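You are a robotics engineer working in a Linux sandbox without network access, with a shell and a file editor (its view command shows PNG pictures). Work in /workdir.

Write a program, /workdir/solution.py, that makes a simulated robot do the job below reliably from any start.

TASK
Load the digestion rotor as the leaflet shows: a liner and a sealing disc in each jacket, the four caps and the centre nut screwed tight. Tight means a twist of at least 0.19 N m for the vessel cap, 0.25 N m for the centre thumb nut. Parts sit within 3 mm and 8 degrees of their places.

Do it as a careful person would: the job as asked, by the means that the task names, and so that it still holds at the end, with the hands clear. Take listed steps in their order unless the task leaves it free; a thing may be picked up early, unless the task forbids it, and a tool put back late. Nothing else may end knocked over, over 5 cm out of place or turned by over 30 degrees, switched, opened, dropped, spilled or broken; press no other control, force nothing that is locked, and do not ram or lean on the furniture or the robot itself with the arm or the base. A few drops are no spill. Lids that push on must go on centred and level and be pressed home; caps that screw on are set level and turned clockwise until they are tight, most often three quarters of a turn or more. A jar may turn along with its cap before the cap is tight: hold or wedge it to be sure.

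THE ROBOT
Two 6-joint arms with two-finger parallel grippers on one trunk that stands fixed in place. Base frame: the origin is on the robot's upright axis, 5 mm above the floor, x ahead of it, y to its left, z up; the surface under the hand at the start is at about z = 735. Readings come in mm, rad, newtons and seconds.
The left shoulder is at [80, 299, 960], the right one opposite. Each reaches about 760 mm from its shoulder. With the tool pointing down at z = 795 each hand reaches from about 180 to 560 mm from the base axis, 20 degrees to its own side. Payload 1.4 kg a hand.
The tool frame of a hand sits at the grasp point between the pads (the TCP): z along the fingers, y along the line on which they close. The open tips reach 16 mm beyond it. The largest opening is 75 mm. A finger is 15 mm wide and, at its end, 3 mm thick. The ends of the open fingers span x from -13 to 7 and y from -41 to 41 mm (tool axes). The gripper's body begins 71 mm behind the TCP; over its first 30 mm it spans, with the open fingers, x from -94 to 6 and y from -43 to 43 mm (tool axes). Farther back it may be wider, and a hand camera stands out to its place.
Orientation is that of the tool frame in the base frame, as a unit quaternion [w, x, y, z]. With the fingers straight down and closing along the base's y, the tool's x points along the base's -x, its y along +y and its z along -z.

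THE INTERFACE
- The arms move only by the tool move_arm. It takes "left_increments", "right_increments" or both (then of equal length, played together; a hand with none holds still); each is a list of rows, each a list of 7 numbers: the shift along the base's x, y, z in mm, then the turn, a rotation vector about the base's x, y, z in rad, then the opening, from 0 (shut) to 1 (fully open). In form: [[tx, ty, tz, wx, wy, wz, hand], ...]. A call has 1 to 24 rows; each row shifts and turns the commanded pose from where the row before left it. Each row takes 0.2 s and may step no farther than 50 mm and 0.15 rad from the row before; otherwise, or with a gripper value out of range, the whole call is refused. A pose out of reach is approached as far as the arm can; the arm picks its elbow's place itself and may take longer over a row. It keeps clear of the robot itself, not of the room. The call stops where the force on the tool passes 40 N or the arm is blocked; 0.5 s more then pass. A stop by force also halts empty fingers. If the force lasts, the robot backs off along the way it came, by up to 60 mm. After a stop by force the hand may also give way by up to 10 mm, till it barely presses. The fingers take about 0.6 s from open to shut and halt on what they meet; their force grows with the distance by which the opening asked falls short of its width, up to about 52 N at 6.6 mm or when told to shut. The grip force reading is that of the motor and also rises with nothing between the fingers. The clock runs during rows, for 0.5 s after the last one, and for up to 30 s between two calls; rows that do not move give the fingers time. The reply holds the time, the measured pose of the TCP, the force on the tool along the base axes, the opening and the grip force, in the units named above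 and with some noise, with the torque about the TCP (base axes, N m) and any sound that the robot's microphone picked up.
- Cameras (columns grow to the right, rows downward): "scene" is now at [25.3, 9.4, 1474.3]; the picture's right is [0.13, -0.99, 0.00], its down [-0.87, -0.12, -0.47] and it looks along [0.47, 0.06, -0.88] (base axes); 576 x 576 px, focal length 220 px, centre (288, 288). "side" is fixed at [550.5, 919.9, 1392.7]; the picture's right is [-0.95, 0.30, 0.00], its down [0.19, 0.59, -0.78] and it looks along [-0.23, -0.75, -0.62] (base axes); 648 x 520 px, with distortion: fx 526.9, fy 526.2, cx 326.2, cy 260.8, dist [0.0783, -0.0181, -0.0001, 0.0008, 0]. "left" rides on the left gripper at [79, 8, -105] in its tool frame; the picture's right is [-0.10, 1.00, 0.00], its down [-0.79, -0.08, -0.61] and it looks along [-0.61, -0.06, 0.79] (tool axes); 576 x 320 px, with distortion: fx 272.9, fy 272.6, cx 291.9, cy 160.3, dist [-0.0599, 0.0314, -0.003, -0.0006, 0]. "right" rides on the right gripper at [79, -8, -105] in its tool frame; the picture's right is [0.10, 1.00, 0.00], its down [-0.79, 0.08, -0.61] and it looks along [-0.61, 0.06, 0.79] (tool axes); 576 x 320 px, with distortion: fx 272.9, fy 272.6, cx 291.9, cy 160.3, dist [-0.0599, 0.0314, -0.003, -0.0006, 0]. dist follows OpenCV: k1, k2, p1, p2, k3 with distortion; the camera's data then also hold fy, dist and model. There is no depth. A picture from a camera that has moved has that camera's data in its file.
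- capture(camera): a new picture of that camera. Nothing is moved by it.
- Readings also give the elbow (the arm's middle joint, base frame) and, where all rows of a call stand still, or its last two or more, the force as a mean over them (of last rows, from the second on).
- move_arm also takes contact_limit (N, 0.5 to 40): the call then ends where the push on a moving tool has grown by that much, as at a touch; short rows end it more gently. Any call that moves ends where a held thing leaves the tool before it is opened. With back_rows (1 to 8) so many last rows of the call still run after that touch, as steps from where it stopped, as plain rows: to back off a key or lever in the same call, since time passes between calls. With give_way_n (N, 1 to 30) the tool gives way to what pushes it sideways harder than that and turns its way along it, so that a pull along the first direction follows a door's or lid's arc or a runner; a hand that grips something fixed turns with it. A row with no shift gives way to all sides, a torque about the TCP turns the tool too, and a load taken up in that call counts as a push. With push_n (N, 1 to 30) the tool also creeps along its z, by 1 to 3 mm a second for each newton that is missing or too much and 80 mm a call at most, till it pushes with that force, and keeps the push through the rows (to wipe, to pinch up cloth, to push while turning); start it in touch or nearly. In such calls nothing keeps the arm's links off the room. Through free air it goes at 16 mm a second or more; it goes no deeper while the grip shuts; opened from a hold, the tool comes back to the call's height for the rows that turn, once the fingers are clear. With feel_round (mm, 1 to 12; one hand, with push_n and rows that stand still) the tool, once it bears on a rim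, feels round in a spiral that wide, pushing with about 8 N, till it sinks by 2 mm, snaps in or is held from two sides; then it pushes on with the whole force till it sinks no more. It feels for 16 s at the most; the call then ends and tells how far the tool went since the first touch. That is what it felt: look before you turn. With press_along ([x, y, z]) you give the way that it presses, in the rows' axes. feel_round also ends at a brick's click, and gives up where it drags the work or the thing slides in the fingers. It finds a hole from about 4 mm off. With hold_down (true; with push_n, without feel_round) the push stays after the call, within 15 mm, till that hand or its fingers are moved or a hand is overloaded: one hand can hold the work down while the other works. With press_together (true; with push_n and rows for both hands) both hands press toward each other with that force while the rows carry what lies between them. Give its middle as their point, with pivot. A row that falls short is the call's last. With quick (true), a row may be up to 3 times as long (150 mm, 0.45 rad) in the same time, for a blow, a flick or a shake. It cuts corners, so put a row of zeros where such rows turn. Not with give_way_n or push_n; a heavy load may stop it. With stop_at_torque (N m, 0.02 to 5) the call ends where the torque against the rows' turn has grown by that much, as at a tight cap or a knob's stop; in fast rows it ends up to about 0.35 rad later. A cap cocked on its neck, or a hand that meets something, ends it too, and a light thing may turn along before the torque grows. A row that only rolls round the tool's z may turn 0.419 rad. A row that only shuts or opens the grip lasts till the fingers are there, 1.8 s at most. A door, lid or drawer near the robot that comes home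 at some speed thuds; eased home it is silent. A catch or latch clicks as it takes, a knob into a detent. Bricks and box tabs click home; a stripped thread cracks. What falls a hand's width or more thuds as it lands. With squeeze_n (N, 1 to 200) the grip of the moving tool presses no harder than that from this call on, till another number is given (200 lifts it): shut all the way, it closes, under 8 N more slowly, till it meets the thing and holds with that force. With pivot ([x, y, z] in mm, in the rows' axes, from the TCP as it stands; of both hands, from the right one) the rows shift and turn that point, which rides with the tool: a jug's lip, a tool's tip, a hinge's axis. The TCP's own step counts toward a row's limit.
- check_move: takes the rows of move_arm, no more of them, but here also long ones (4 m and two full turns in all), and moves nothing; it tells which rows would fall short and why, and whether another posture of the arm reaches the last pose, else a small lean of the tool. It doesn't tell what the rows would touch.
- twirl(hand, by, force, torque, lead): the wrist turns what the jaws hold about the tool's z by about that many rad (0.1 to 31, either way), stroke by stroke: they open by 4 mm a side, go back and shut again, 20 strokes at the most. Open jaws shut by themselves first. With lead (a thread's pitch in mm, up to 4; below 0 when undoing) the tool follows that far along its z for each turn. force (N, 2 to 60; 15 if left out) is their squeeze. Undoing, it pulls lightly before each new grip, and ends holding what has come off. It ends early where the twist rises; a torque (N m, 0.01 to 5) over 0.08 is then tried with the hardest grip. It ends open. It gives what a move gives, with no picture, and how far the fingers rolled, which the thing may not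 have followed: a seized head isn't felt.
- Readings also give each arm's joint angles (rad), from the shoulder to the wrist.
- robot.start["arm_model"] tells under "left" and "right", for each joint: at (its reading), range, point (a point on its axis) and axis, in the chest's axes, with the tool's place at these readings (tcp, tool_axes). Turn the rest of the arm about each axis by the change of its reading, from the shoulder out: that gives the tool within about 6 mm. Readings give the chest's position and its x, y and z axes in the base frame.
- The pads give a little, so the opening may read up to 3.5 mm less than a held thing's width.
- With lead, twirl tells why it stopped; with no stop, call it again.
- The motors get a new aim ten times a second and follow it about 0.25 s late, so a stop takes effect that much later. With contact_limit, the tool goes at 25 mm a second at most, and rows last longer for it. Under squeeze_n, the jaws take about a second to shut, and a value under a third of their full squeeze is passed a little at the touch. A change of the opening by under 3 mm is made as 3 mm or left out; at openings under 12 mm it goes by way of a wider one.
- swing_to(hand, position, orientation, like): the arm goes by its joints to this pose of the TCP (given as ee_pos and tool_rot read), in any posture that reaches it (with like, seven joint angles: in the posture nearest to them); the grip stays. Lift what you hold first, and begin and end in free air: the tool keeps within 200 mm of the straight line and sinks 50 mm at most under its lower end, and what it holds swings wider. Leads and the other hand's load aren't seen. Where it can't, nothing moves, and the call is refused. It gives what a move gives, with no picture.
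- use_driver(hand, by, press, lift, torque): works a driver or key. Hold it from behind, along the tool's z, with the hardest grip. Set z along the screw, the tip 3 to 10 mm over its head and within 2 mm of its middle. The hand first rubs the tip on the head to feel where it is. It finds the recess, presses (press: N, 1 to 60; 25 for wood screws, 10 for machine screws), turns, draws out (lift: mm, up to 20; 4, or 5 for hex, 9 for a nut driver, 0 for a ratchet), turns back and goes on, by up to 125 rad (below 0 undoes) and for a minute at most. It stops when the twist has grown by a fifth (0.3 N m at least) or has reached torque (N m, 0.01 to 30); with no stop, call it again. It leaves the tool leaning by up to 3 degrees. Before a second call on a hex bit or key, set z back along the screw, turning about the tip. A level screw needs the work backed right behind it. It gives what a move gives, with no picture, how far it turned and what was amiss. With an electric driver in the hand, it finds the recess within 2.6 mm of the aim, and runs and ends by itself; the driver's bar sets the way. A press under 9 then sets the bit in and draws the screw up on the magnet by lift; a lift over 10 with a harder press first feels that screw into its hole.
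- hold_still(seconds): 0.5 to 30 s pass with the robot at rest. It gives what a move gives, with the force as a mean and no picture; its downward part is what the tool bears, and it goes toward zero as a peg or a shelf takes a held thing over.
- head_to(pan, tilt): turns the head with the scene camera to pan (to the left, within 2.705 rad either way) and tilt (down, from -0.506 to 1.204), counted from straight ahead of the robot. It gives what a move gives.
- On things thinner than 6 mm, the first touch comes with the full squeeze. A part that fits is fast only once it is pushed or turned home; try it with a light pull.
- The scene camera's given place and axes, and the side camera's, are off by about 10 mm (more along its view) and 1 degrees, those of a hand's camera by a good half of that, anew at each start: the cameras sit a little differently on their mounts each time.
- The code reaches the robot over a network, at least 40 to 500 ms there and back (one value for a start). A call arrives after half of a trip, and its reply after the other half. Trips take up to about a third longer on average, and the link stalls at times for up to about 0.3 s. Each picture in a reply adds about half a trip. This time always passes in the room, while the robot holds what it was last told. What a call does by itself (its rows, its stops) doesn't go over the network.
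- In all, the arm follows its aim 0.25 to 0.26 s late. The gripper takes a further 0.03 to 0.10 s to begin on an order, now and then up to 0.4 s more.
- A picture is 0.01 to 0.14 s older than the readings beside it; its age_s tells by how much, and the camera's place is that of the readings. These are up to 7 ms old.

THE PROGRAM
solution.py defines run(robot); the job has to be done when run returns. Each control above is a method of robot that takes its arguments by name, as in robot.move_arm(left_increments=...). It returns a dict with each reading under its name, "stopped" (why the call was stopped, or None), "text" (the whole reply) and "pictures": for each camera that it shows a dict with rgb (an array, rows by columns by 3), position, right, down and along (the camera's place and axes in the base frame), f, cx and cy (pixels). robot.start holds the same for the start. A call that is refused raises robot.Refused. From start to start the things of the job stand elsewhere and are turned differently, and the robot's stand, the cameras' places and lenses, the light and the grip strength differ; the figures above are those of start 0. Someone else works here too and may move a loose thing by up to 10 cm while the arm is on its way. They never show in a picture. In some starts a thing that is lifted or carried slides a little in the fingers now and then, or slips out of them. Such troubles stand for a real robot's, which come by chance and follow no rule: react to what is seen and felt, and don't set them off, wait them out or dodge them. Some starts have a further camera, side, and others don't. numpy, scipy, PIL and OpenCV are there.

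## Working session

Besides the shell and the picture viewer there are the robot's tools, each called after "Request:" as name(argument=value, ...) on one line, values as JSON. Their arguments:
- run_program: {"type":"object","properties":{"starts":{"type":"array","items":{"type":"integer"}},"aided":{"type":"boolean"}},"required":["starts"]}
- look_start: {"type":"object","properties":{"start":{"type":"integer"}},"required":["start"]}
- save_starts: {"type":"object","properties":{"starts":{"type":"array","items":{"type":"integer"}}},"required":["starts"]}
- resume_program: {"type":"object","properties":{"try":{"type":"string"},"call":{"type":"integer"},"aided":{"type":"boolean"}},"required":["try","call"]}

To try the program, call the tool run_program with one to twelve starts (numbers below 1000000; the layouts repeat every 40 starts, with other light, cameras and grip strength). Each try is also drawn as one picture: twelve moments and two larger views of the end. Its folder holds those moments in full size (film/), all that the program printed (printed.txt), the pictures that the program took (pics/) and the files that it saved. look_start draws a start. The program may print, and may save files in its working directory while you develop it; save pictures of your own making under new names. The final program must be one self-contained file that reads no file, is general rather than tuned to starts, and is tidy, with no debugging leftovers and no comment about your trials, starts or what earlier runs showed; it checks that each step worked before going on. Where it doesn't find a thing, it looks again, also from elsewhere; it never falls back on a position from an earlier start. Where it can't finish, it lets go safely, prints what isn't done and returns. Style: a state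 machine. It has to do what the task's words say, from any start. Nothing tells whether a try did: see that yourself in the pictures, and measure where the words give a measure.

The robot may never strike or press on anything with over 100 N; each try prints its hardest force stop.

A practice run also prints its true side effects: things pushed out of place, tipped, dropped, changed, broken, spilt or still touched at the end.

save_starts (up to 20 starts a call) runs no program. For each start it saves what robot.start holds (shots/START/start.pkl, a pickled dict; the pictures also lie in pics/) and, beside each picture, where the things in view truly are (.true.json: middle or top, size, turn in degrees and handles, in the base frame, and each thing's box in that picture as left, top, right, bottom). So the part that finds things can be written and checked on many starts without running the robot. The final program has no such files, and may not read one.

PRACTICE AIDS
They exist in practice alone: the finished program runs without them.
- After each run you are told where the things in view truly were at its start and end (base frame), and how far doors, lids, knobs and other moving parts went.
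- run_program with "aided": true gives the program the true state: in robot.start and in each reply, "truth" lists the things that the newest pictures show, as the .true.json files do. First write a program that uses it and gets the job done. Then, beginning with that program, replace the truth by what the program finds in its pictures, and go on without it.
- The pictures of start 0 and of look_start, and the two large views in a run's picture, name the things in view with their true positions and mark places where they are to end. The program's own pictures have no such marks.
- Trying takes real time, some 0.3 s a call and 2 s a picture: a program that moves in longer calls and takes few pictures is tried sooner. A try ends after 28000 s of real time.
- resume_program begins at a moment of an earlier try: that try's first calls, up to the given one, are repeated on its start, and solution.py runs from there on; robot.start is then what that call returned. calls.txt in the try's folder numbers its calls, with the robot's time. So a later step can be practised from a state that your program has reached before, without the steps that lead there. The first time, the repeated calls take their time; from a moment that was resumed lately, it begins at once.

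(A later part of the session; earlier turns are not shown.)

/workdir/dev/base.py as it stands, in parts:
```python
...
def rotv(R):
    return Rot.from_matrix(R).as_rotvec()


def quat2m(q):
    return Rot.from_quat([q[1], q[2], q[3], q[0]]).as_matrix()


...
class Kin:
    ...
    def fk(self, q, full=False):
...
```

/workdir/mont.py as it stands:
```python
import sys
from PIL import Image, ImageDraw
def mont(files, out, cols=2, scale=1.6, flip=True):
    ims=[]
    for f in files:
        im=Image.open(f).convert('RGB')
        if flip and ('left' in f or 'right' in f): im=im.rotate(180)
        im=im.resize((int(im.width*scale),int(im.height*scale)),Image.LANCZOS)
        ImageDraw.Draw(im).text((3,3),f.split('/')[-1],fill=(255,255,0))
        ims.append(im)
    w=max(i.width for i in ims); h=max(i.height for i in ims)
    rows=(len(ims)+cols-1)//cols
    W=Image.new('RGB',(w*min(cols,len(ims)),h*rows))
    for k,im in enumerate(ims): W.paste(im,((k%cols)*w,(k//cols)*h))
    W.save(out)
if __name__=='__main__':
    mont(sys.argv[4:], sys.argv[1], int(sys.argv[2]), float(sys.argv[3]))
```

View /workdir/v/a.png

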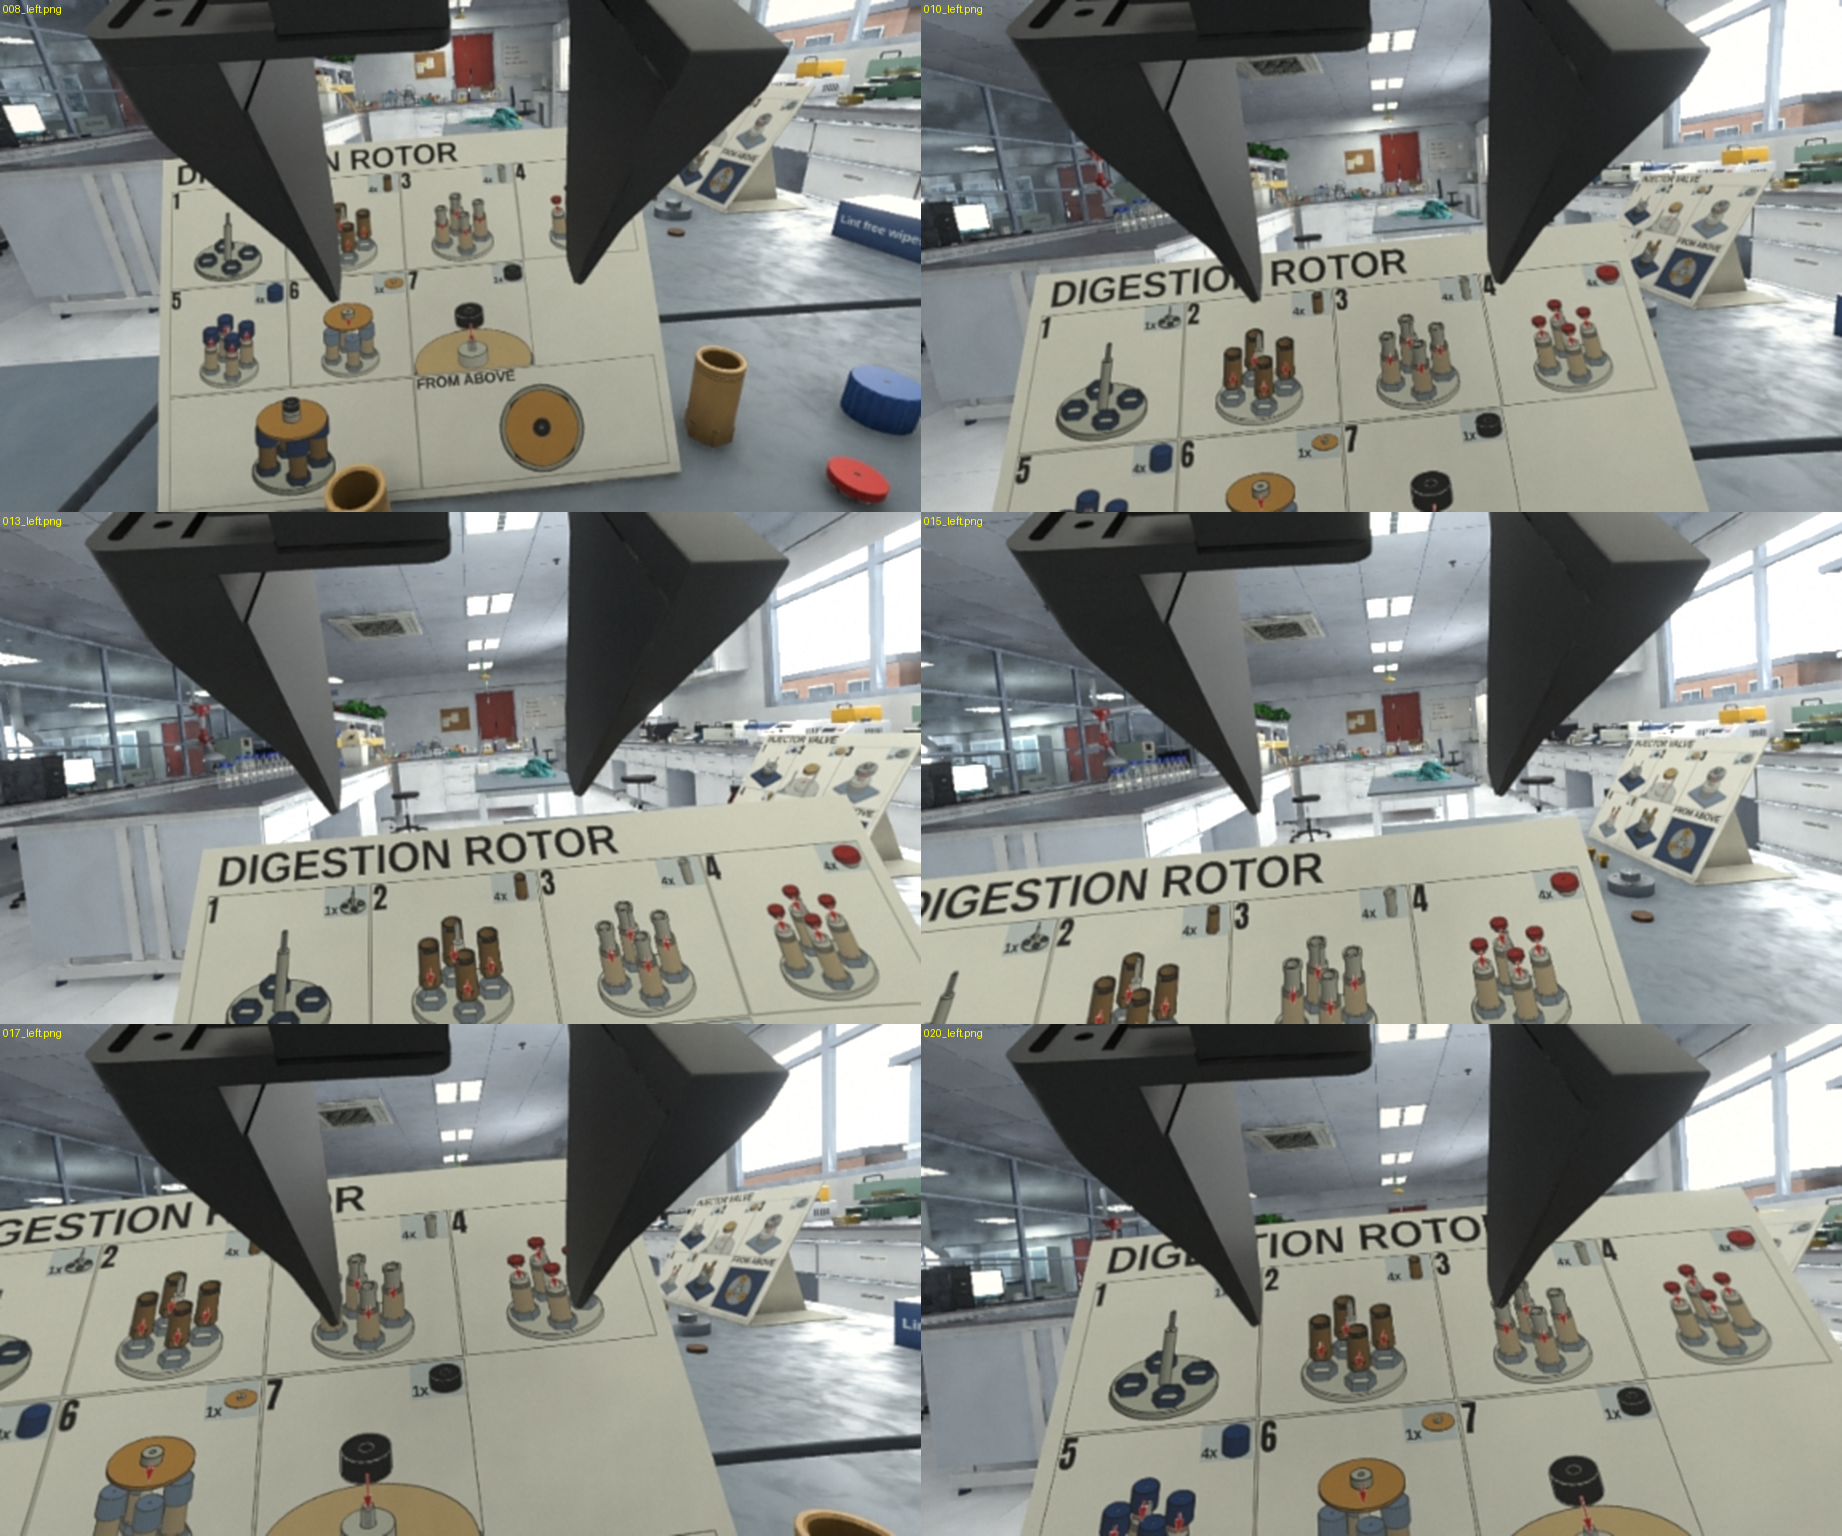

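```bash
cd /workdir; P=runs/004_start0/pics; python3 mont.py v/a.png 1 2.6 $P/022_right.png $P/025_right.png
cat > dev/cam.py <<'E'
import numpy as np, cv2
def proj(c,P):
    P=np.asarray(P,float); R=np.array([c['right'],c['down'],c['along']]); Q=(P-np.asarray(c['position']))@R.T
    x=Q[...,0]/Q[...,2]; y=Q[...,1]/Q[...,2]
    if 'dist' in c:
        k1,k2,p1,p2,k3=c['dist']; r2=x*x+y*y; s=1+r2*(k1+r2*(k2+r2*k3))
        x,y=x*s+2*p1*x*y+p2*(r2+2*x*x), y*s+p1*(r2+2*y*y)+2*p2*x*y
    return np.stack([c['f']*x+c['cx'], c.get('fy',c['f'])*y+c['cy']],-1)
def ortho(c,z,x0=100,x1=900,y0=-800,y1=800,s=2):
    X,Y=np.meshgrid(np.arange(x1,x0,-s),np.arange(y1,y0,-s),indexing='ij')
    uv=proj(c,np.stack([X,Y,np.full(X.shape,z)],-1)).astype(np.float32)
    return cv2.remap(c['rgb'],uv[...,0]-.5,uv[...,1]-.5,cv2.INTER_CUBIC),X,Y
E
python3 - <<'E'
import sys; sys.path.insert(0,'dev')
from cam import *
import pickle,json
from PIL import Image
W=Image.new('RGB',(8*220,5*220))
for s in range(40):
    d=pickle.load(open(f'shots/{s}/start.pkl','rb')); th=json.load(open(f'shots/{s}/pics/000_scene.true.json'))['things']
    z=th[0]['foot_top_z'][0]
    best=None
    for cn in ['scene','side']:
        o,X,Y=ortho(d['pictures'][cn],z+10,300,700,-250,350)
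        g=o.astype(np.float32).min(-1)
        yy,xx=np.mgrid[-50:51,-50:51]*2.; r=np.hypot(xx,yy)
        k=((r<76)&(r>68))*1.; k/=k.sum(); k2=((r<92)&(r>82))*1.; k2/=k2.sum()
        sc=cv2.filter2D(g,-1,(k-k2).astype(np.float32)); i=np.unravel_index(sc.argmax(),sc.shape)
        if best is None or sc[i]>best[0]: best=(sc[i],X[i],Y[i],cn)
    _,x,y,cn=best
    print(s,z,best,'dL',round(np.hypot(x-60,y-300)),'dR',round(np.hypot(x-60,y+300)))
    o,_,_=ortho(d['pictures'][cn],z+10,x-110,x+110,y-110,y+110,1); W.paste(Image.fromarray(o),((s%8)*220,(s//8)*220))
W.save('v/b.png')
E
```

```text
0 735.0 (np.float32(51.172913), np.int64(420), np.int64(48), 'scene') dL 439 dR 501
1 739.0 (np.float32(42.91386), np.int64(456), np.int64(-66), 'scene') dL 539 dR 460
2 746.0 (np.float32(52.24316), np.int64(478), np.int64(-52), 'side') dL 546 dR 486
3 747.0 (np.float32(86.32568), np.int64(302), np.int64(-248), 'side') dL 599 dR 248
4 743.0 (np.float32(43.329586), np.int64(416), np.int64(0), 'scene') dL 466 dR 466
5 730.0 (np.float32(39.41584), np.int64(436), np.int64(14), 'scene') dL 472 dR 490
6 733.0 (np.float32(60.996613), np.int64(432), np.int64(-36), 'side') dL 501 dR 456
7 741.0 (np.float32(47.70679), np.int64(416), np.int64(-16), 'scene') dL 476 dR 455
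8 737.0 (np.float32(45.19316), np.int64(522), np.int64(-66), 'scene') dL 589 dR 518
9 735.0 (np.float32(52.735977), np.int64(700), np.int64(182), 'scene') dL 651 dR 801
10 735.0 (np.float32(49.002438), np.int64(430), np.int64(64), 'side') dL 439 dR 519
11 750.0 (np.float32(48.44152), np.int64(570), np.int64(-24), 'scene') dL 604 dR 580
12 738.0 (np.float32(53.018784), np.int64(492), np.int64(74), 'side') dL 488 dR 571
13 740.0 (np.float32(56.918728), np.int64(456), np.int64(128), 'side') dL 432 dR 583
14 748.0 (np.float32(49.18558), np.int64(408), np.int64(150), 'scene') dL 379 dR 569
15 742.0 (np.float32(41.44265), np.int64(508), np.int64(90), 'side') dL 495 dR 594
16 734.0 (np.float32(49.967594), np.int64(468), np.int64(-18), 'side') dL 517 dR 496
17 734.0 (np.float32(40.982075), np.int64(428), np.int64(150), 'side') dL 397 dR 581
18 732.0 (np.float32(44.77195), np.int64(470), np.int64(120), 'side') dL 448 dR 587
19 750.0 (np.float32(47.25504), np.int64(464), np.int64(156), 'side') dL 429 dR 609
20 734.0 (np.float32(46.593727), np.int64(476), np.int64(20), 'scene') dL 501 dR 525
21 740.0 (np.float32(44.26098), np.int64(394), np.int64(-18), 'scene') dL 461 dR 437
22 742.0 (np.float32(42.61488), np.int64(436), np.int64(-32), 'scene') dL 502 dR 462
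23 746.0 (np.float32(52.413975), np.int64(520), np.int64(162), 'scene') dL 480 dR 652
24 749.0 (np.float32(41.331226), np.int64(424), np.int64(14), 'scene') dL 463 dR 481
25 749.0 (np.float32(58.67308), np.int64(496), np.int64(32), 'scene') dL 512 dR 548
26 739.0 (np.float32(42.824326), np.int64(472), np.int64(92), 'scene') dL 462 dR 569
27 746.0 (np.float32(53.156567), np.int64(700), np.int64(206), 'scene') dL 647 dR 816
28 730.0 (np.float32(39.612675), np.int64(480), np.int64(-18), 'scene') dL 527 dR 506
29 733.0 (np.float32(51.516632), np.int64(700), np.int64(350), 'scene') dL 642 dR 912
30 742.0 (np.float32(43.461884), np.int64(446), np.int64(152), 'scene') dL 413 dR 594
31 747.0 (np.float32(55.326138), np.int64(570), np.int64(-160), 'side') dL 687 dR 529
32 730.0 (np.float32(52.52348), np.int64(442), np.int64(-84), 'scene') dL 542 dR 439
33 741.0 (np.float32(48.42065), np.int64(510), np.int64(-46), 'scene') dL 568 dR 517
34 736.0 (np.float32(44.13994), np.int64(498), np.int64(-46), 'side') dL 558 dR 506
35 733.0 (np.float32(44.83496), np.int64(502), np.int64(-124), 'scene') dL 612 dR 476
36 747.0 (np.float32(50.275288), np.int64(490), np.int64(218), 'scene') dL 438 dR 673
37 745.0 (np.float32(40.58281), np.int64(416), np.int64(-50), 'scene') dL 499 dR 435
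38 737.0 (np.float32(43.553284), np.int64(512), np.int64(268), 'scene') dL 453 dR 726
39 730.0 (np.float32(46.286995), np.int64(442), np.int64(-130), 'scene') dL 575 dR 418
```

View /workdir/v/a.png

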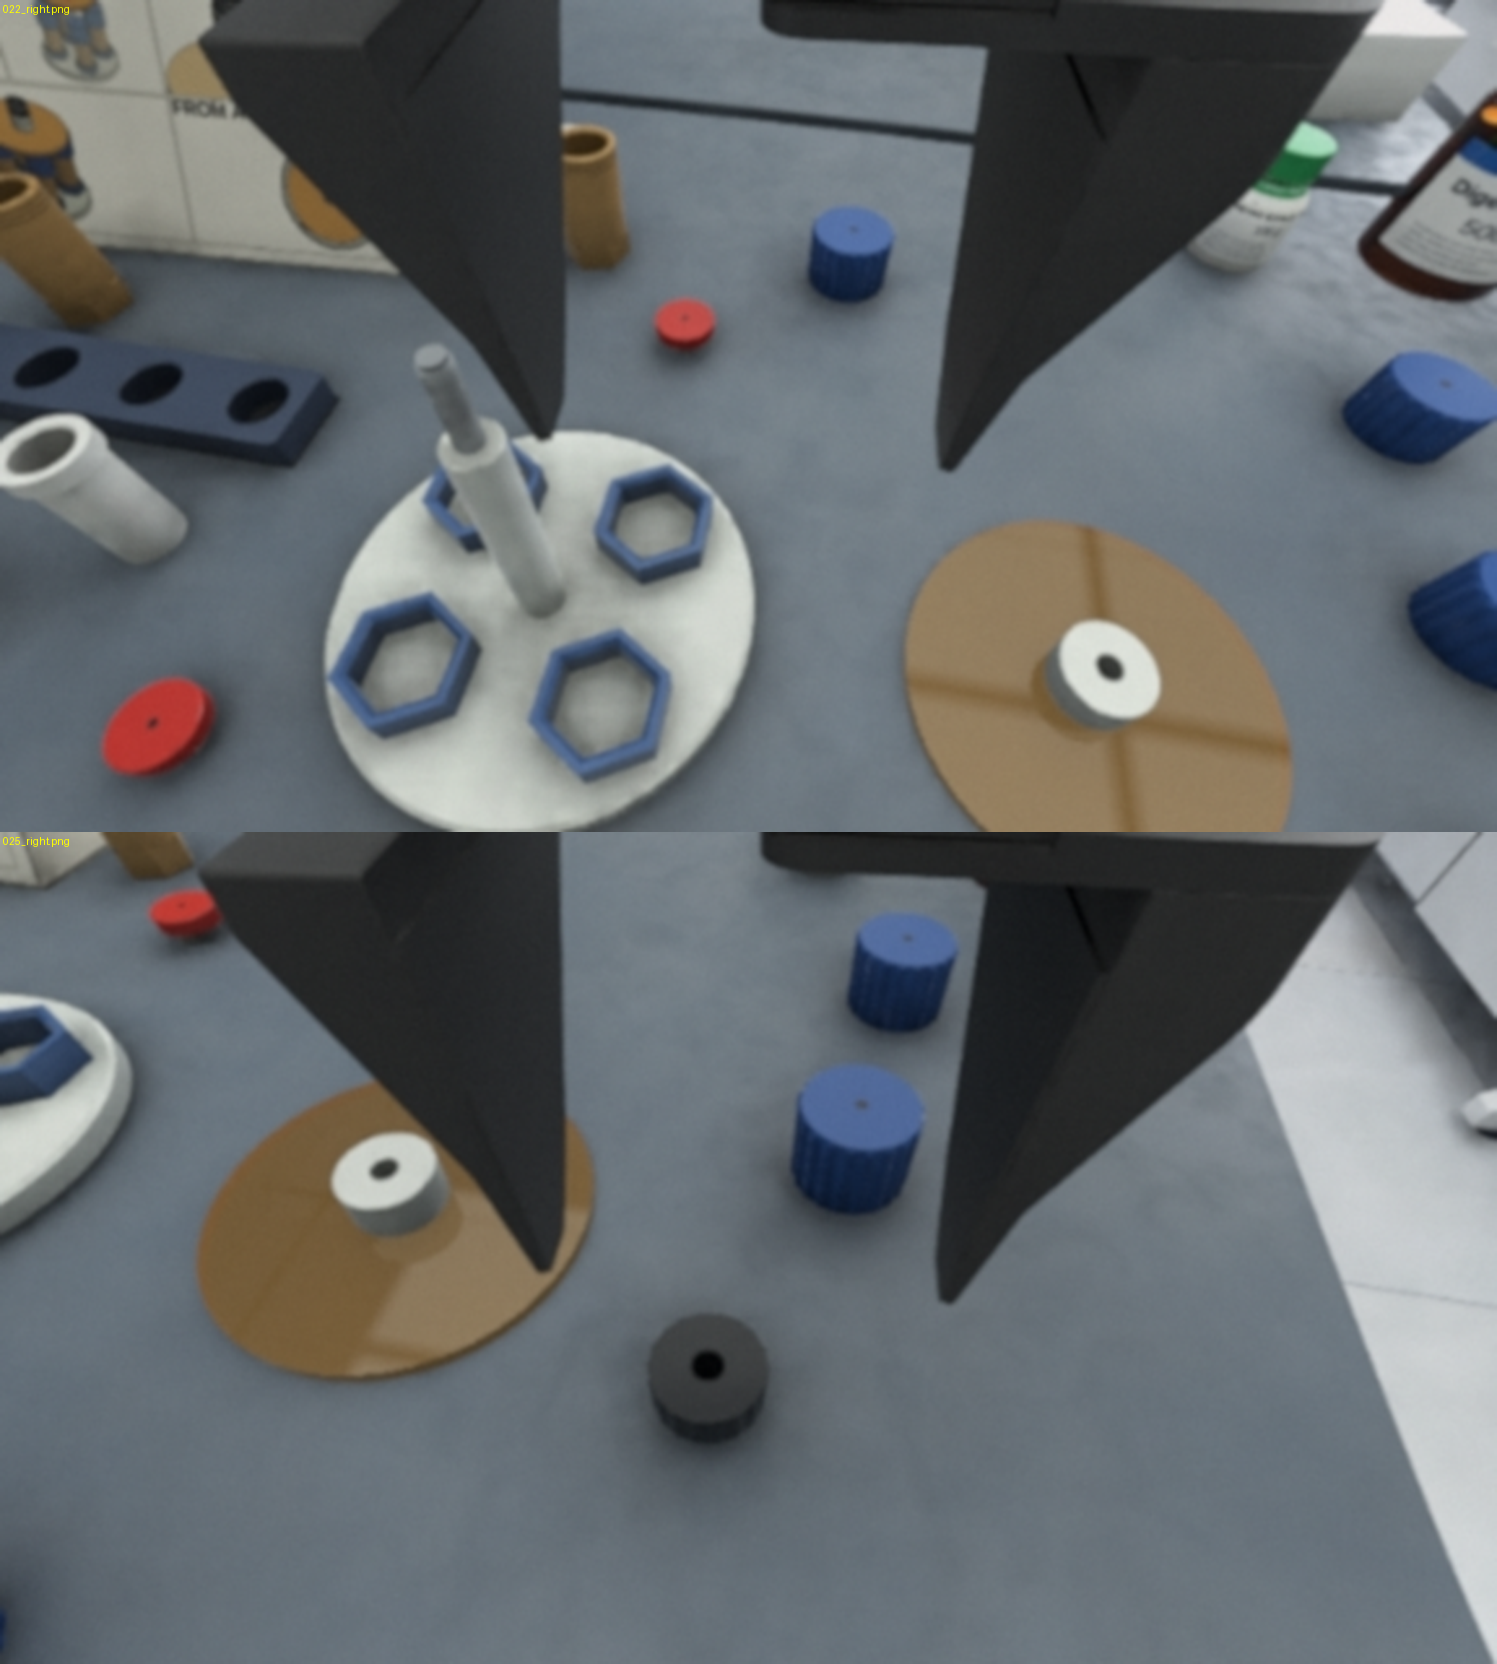

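View /workdir/v/b.png

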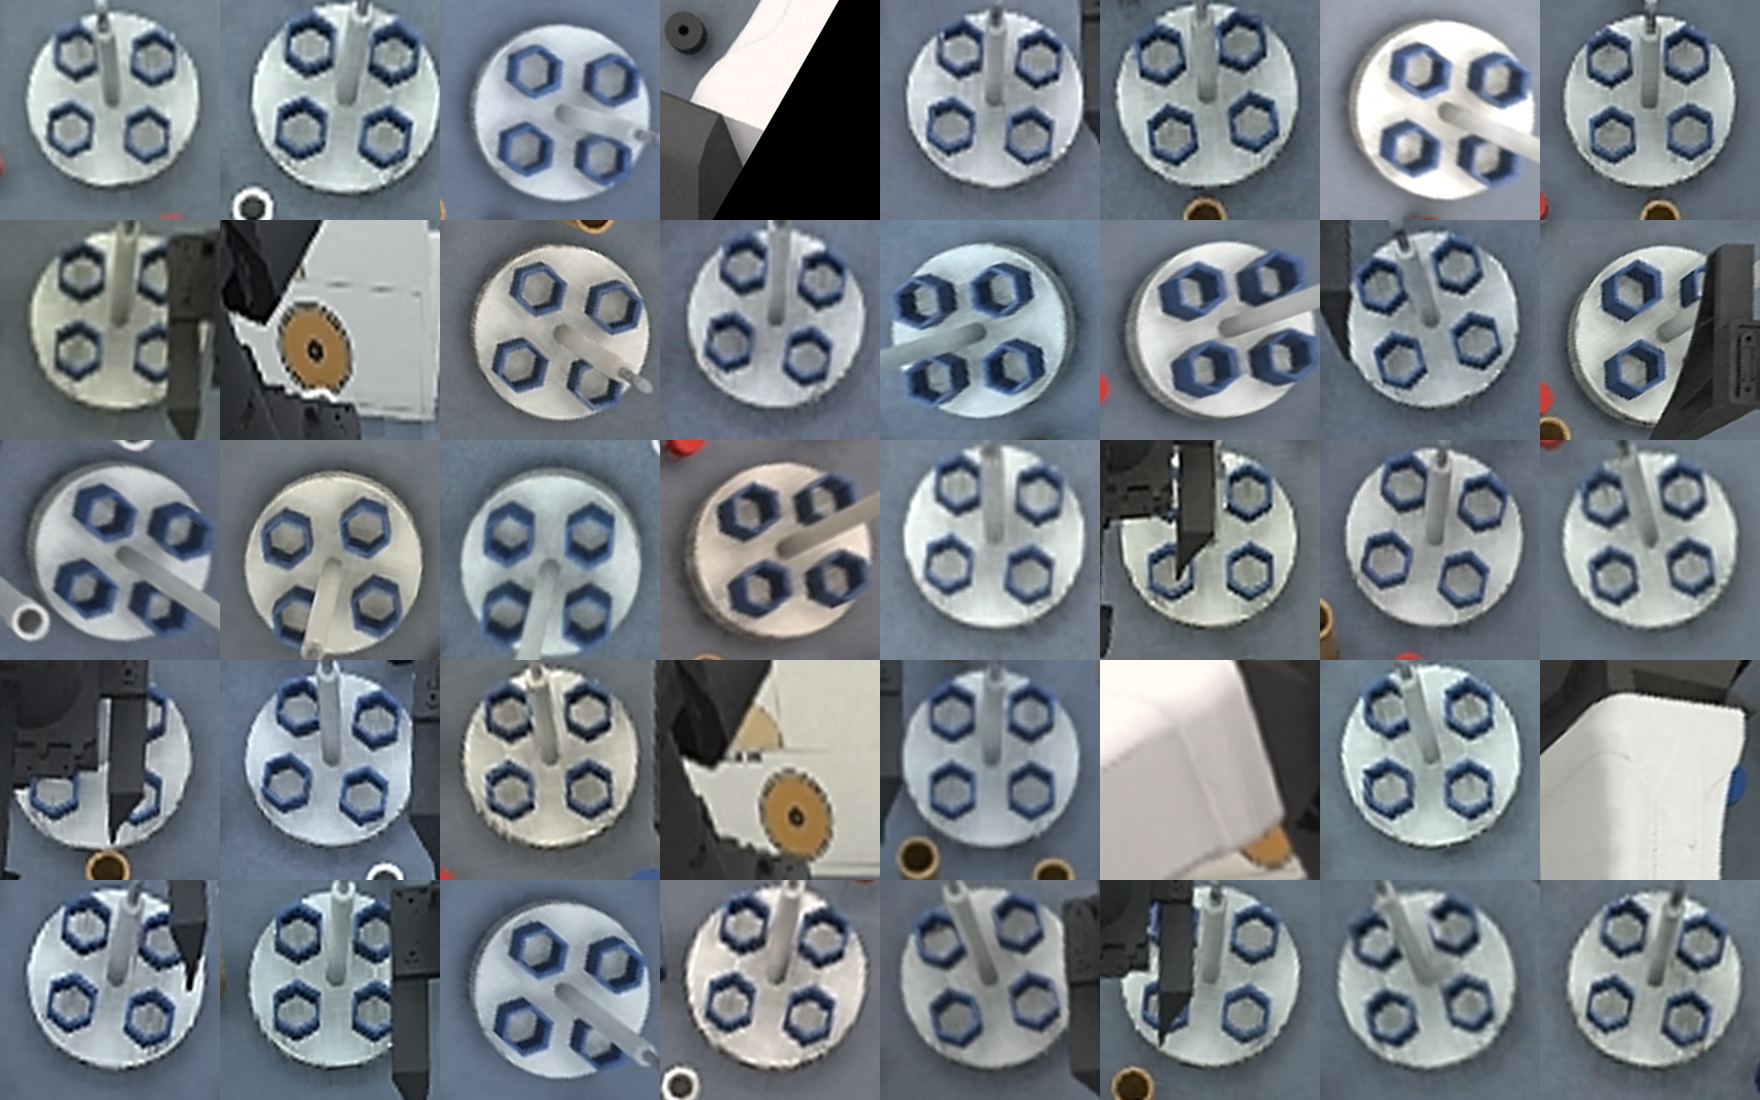

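```bash
cd /workdir; python3 - <<'E'
import sys; sys.path.insert(0,'dev')
from base import *
import pickle
np.set_printoptions(precision=3,suppress=True,linewidth=160)
for side in ['left','right']:
  A=[];X=[];T=[];E=[]
  for s in range(40):
    d=pickle.load(open(f'shots/{s}/start.pkl','rb'))
    k=Kin(d['arm_model'][side],np.array([0,0,960.]))
    p,R,pts,axs=k.fk([0,0,np.pi/2,np.pi/2,np.pi/2,0],True)
    A.append(np.vstack([pts,p])); X.append(np.vstack([axs,R.T]))
    E.append(np.r_[k.p0-d[side+'_ee_pos'],np.degrees(rotv(k.R0@quat2m(d[side+'_tool_rot']).T))])
    c=d['pictures'][side]; Rt=k.R0
    T.append(np.vstack([(c['position']-d[side+'_ee_pos'])@Rt,c['right']@Rt,c['down']@Rt,c['along']@Rt]))
  print(side); print(np.hstack([np.mean(A,0),np.std(A,0)])); np.set_printoptions(precision=4);print(np.hstack([np.mean(X,0),np.std(X,0)])); print(np.hstack([np.mean(T,0),np.std(T,0)])); print(np.std(E,0))
for s in range(0,40,5):
    d=pickle.load(open(f'shots/{s}/start.pkl','rb'))
    for c in ['left','right','scene']:
        p=d['pictures'][c]; print(s,c,p['f'],p['cx'],p['cy'],p.get('fy'),p.get('dist'),p['position'] if c=='scene' else '')
E
```

```text
left
[[  60.     300.     919.1      0.       0.       0.   ]
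 [  80.004  299.976  960.       0.027    0.031    0.   ]
 [  80.002  299.975 1223.998    0.03     0.03     0.023]
 [ 325.     299.978 1283.997    0.036    0.032    0.026]
 [ 364.498  300.001 1209.999    0.03     0.034    0.038]
 [ 325.001  299.998 1174.695    0.034    0.033    0.03 ]
 [ 280.998  300.    1043.695    0.042    0.035    0.034]]
[[ 0.      0.     -1.      0.      0.      0.    ]
 [ 0.      1.      0.      0.0001  0.      0.    ]
 [ 0.      1.      0.      0.0001  0.      0.    ]
 [ 0.      1.      0.      0.0001  0.      0.    ]
 [ 1.     -0.     -0.      0.      0.      0.0001]
 [ 0.      0.      1.      0.0001  0.0001  0.    ]
 [-1.      0.      0.      0.      0.0001  0.0001]
 [ 0.      1.      0.      0.0001  0.      0.0001]
 [-0.      0.     -1.      0.0001  0.0001  0.    ]]
[[  79.9578    8.6366 -104.4795    0.1346    0.1475    0.15  ]
 [  -0.0978    0.9952   -0.0001    0.0009    0.0001    0.0008]
 [  -0.7869   -0.0774   -0.6122    0.0005    0.0009    0.0007]
 [  -0.6093   -0.0598    0.7907    0.0007    0.0008    0.0005]]
[0.1249 0.1253 0.1053 0.0484 0.0418 0.0449]
right
[[  60.     -300.      919.1       0.        0.        0.    ]
 [  79.9982 -299.9752  960.        0.0273    0.0306    0.    ]
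 [  79.9871 -299.9779 1224.0052    0.0299    0.0233    0.028 ]
 [ 324.9914 -299.9761 1284.0126    0.0335    0.0289    0.0385]
 [ 364.4982 -299.9904 1210.013     0.034     0.0351    0.0367]
 [ 325.0049 -300.0086 1174.7102    0.0381    0.0318    0.0364]
 [ 280.9963 -299.9998 1043.7011    0.0344    0.0344    0.0328]]
[[ 0.      0.      1.      0.      0.      0.    ]
 [ 0.      1.      0.      0.0001  0.      0.    ]
 [ 0.      1.      0.      0.0001  0.      0.    ]
 [ 0.      1.      0.      0.0001  0.      0.    ]
 [-1.     -0.     -0.      0.      0.0001  0.0001]
 [ 0.     -0.     -1.      0.0001  0.0001  0.    ]
 [-1.      0.     -0.      0.      0.0001  0.0001]
 [ 0.      1.     -0.      0.0001  0.      0.0001]
 [ 0.     -0.     -1.      0.0001  0.0001  0.    ]]
[[  78.2773   -8.2829 -103.2618    0.41      0.1479    0.3081]
 [   0.0972    0.9953   -0.0001    0.0009    0.0001    0.0007]
 [  -0.787     0.0767   -0.6122    0.0005    0.0009    0.0007]
 [  -0.6093    0.0596    0.7907    0.0007    0.0007    0.0005]]
[0.1111 0.1322 0.1014 0.0364 0.0517 0.0432]
0 left 272.9 291.9 160.3 272.6 [-0.0599  0.0314 -0.003  -0.0006  0.    ] 
0 right 272.9 291.9 160.3 272.6 [-0.0599  0.0314 -0.003  -0.0006  0.    ] 
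0 scene 219.5 288.0 288.0 None None [  25.3    9.4 1474.3]
5 left 272.9 291.9 160.3 272.6 [-0.0599  0.0314 -0.003  -0.0006  0.    ] 
5 right 272.9 291.9 160.3 272.6 [-0.0599  0.0314 -0.003  -0.0006  0.    ] 
5 scene 252.5 288.0 288.0 None None [  17.6    4.2 1467.8]
10 left 272.9 291.9 160.3 272.6 [-0.0599  0.0314 -0.003  -0.0006  0.    ] 
10 right 272.9 291.9 160.3 272.6 [-0.0599  0.0314 -0.003  -0.0006  0.    ] 
10 scene 217.6 288.0 288.0 None None [  34.3    1.9 1482.8]
15 left 272.9 291.9 160.3 272.6 [-0.0599  0.0314 -0.003  -0.0006  0.    ] 
15 right 272.9 291.9 160.3 272.6 [-0.0599  0.0314 -0.003  -0.0006  0.    ] 
15 scene 232.3 288.0 288.0 None None [  23.2   19.  1474.3]
20 left 272.9 291.9 160.3 272.6 [-0.0599  0.0314 -0.003  -0.0006  0.    ] 
20 right 272.9 291.9 160.3 272.6 [-0.0599  0.0314 -0.003  -0.0006  0.    ] 
20 scene 241.8 288.0 288.0 None None [  24.8   -2.  1473.5]
25 left 272.9 291.9 160.3 272.6 [-0.0599  0.0314 -0.003  -0.0006  0.    ] 
25 right 272.9 291.9 160.3 272.6 [-0.0599  0.0314 -0.003  -0.0006  0.    ] 
25 scene 299.4 288.0 288.0 None None [  24.5    9.1 1473.7]
30 left 272.9 291.9 160.3 272.6 [-0.0599  0.0314 -0.003  -0.0006  0.    ] 
30 right 272.9 291.9 160.3 272.6 [-0.0599  0.0314 -0.003  -0.0006  0.    ] 
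30 scene 246.5 288.0 288.0 None None [  20.1   13.  1470.5]
35 left 272.9 291.9 160.3 272.6 [-0.0599  0.0314 -0.003  -0.0006  0.    ] 
35 right 272.9 291.9 160.3 272.6 [-0.0599  0.0314 -0.003  -0.0006  0.    ] 
35 scene 216.5 288.0 288.0 None None [  14.   -19.3 1467.2]
```

Request:
save_starts(starts=[40,57,76,1036,51])

```text
shots/40: start.pkl, pics/000_scene.true.json, pics/000_right.true.json, pics/000_left.true.json, pics/000_side.true.json
shots/57: start.pkl, pics/000_scene.true.json, pics/000_right.true.json, pics/000_left.true.json, pics/000_side.true.json
shots/76: start.pkl, pics/000_scene.true.json, pics/000_right.true.json, pics/000_left.true.json, pics/000_side.true.json
shots/1036: start.pkl, pics/000_scene.true.json, pics/000_right.true.json, pics/000_left.true.json, pics/000_side.true.json
shots/51: start.pkl, pics/000_scene.true.json, pics/000_right.true.json, pics/000_left.true.json, pics/000_side.true.json
```

```bash
cd /workdir; python3 - <<'E'
import pickle,json,numpy as np
for s in [0,40,17,57,36,76,1036,11,51]:
    th=json.load(open(f'shots/{s}/pics/000_scene.true.json'))['things']
    print(s,[(t['name'][:8],t['centre'],t['tilt']) for t in th[:2]], [t['tilt'] for t in th])
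print()
for s in range(40):
    th=json.load(open(f'shots/{s}/pics/000_scene.true.json'))['things']
    o=[]
    for t in th:
        x,y,_=t['centre']; d=min(np.hypot(x-60,y-300),np.hypot(x-60,y+300))
        if d>630 or d<190: o.append((t['name'].split()[-1],int(x),int(y),int(d)))
    print(s,o)
E
```

```text
0 [('pressure', [410.0, 337.0, 775.0], 0), ('sample l', [451.0, 263.0, 771.0], 0)] [0, 0, 0, 0, 0, 0, 0, 0, 0, 0, 0, 0, 0, 0, 0, 0]
40 [('pressure', [410.0, 337.0, 776.0], 0), ('sample l', [451.0, 263.0, 772.0], 0)] [0, 0, 0, 0, 0, 0, 0, 0, 0, 0, 0, 0, 0, 0, 0, 0]
17 [('pressure', [228.0, 206.0, 774.0], 0), ('sample l', [503.0, 506.0, 770.0], 0)] [0, 0, 0, 0, 0, 0, 0, 87, 0, 0, 0, 0, 0, 0, 0, 0]
57 [('pressure', [228.0, 206.0, 777.0], 0), ('sample l', [503.0, 506.0, 773.0], 0)] [0, 0, 0, 0, 0, 0, 0, 87, 0, 0, 0, 0, 0, 0, 0, 0]
36 [('pressure', [263.0, 627.0, 787.0], 0), ('sample l', [606.0, 389.0, 783.0], 0)] [0, 0, 0, 0, 0, 0, 0, 0, 0, 0, 0, 0, 0, 0, 0, 0]
76 [('pressure', [263.0, 627.0, 773.0], 0), ('sample l', [606.0, 389.0, 769.0], 0)] [0, 0, 0, 0, 0, 0, 0, 0, 0, 0, 0, 0, 0, 0, 0, 0]
1036 [('pressure', [263.0, 627.0, 771.0], 0), ('sample l', [606.0, 389.0, 767.0], 0)] [0, 0, 0, 0, 0, 0, 0, 0, 0, 0, 0, 0, 0, 0, 0, 0]
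11 [('pressure', [365.0, 91.0, 790.0], 0), ('sample l', [470.0, 210.0, 786.0], 0)] [0, 0, 0, 0, 0, 0, 0, 0, 0, 0, 0, 0, 0, 0, 0, 0]
51 [('pressure', [365.0, 91.0, 787.0], 0), ('sample l', [470.0, 210.0, 783.0], 0)] [0, 0, 0, 0, 0, 0, 0, 0, 0, 0, 0, 0, 0, 0, 0, 0]

0 [('jacket', 678, 99, 649)]
1 []
2 [('jacket', 702, 322, 642)]
3 [('cap', 712, 10, 713), ('cap', 717, -153, 673)]
4 []
5 [('liner', 206, 245, 156), ('cap', 654, -10, 661)]
6 []
7 [('jacket', 227, 255, 172)]
8 [('disc', 718, -20, 715), ('shield', 744, -241, 686)]
9 [('jacket', 246, 313, 186)]
10 []
11 [('liner', 730, 55, 713), ('disc', 753, 197, 700), ('cap', 740, -210, 685)]
12 [('liner', 240, 305, 180)]
13 [('disc', 227, 212, 188), ('cap', 695, -267, 635)]
14 [('disc', 222, 285, 162), ('cap', 708, -129, 670)]
15 [('liner', 666, 114, 633), ('cap', 674, -22, 674)]
16 [('cap', 237, -349, 183)]
17 [('jacket', 200, 332, 143), ('disc', 181, 271, 124)]
18 [('liner', 627, -4, 639), ('liner', 240, 283, 180)]
19 []
20 [('liner', 683, 408, 632)]
21 []
22 [('disc', 217, -294, 157)]
23 [('jacket', 649, 574, 649), ('cap', 661, -53, 649)]
24 [('disc', 211, -254, 157)]
25 [('disc', 697, 221, 641), ('liner', 665, 88, 641), ('cap', 684, -143, 643)]
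26 [('cap', 686, -18, 686)]
27 [('jacket', 202, 247, 151)]
28 [('disc', 652, -69, 635), ('jacket', 630, 3, 642)]
29 [('shield', 709, -113, 675)]
30 [('shield', 653, -24, 654)]
31 [('disc', 668, 66, 651)]
32 [('cap', 199, -224, 158)]
33 [('disc', 652, -84, 630)]
34 [('disc', 670, -6, 677), ('jacket', 690, 115, 656)]
35 [('jacket', 663, -90, 638)]
36 [('liner', 564, 718, 654), ('cap', 769, -43, 754)]
37 [('disc', 197, -190, 175)]
38 [('jacket', 611, 620, 637), ('cap', 737, -186, 686)]
39 [('jacket', 633, 9, 642)]
```

```bash
cd /workdir; python3 mont.py v/a.png 3 1.1 shots/{1,2,3,4,5,6}/pics/000_left.png shots/{7,8,9,10,11,12}/pics/000_right.png
```

```text
(no output)
```

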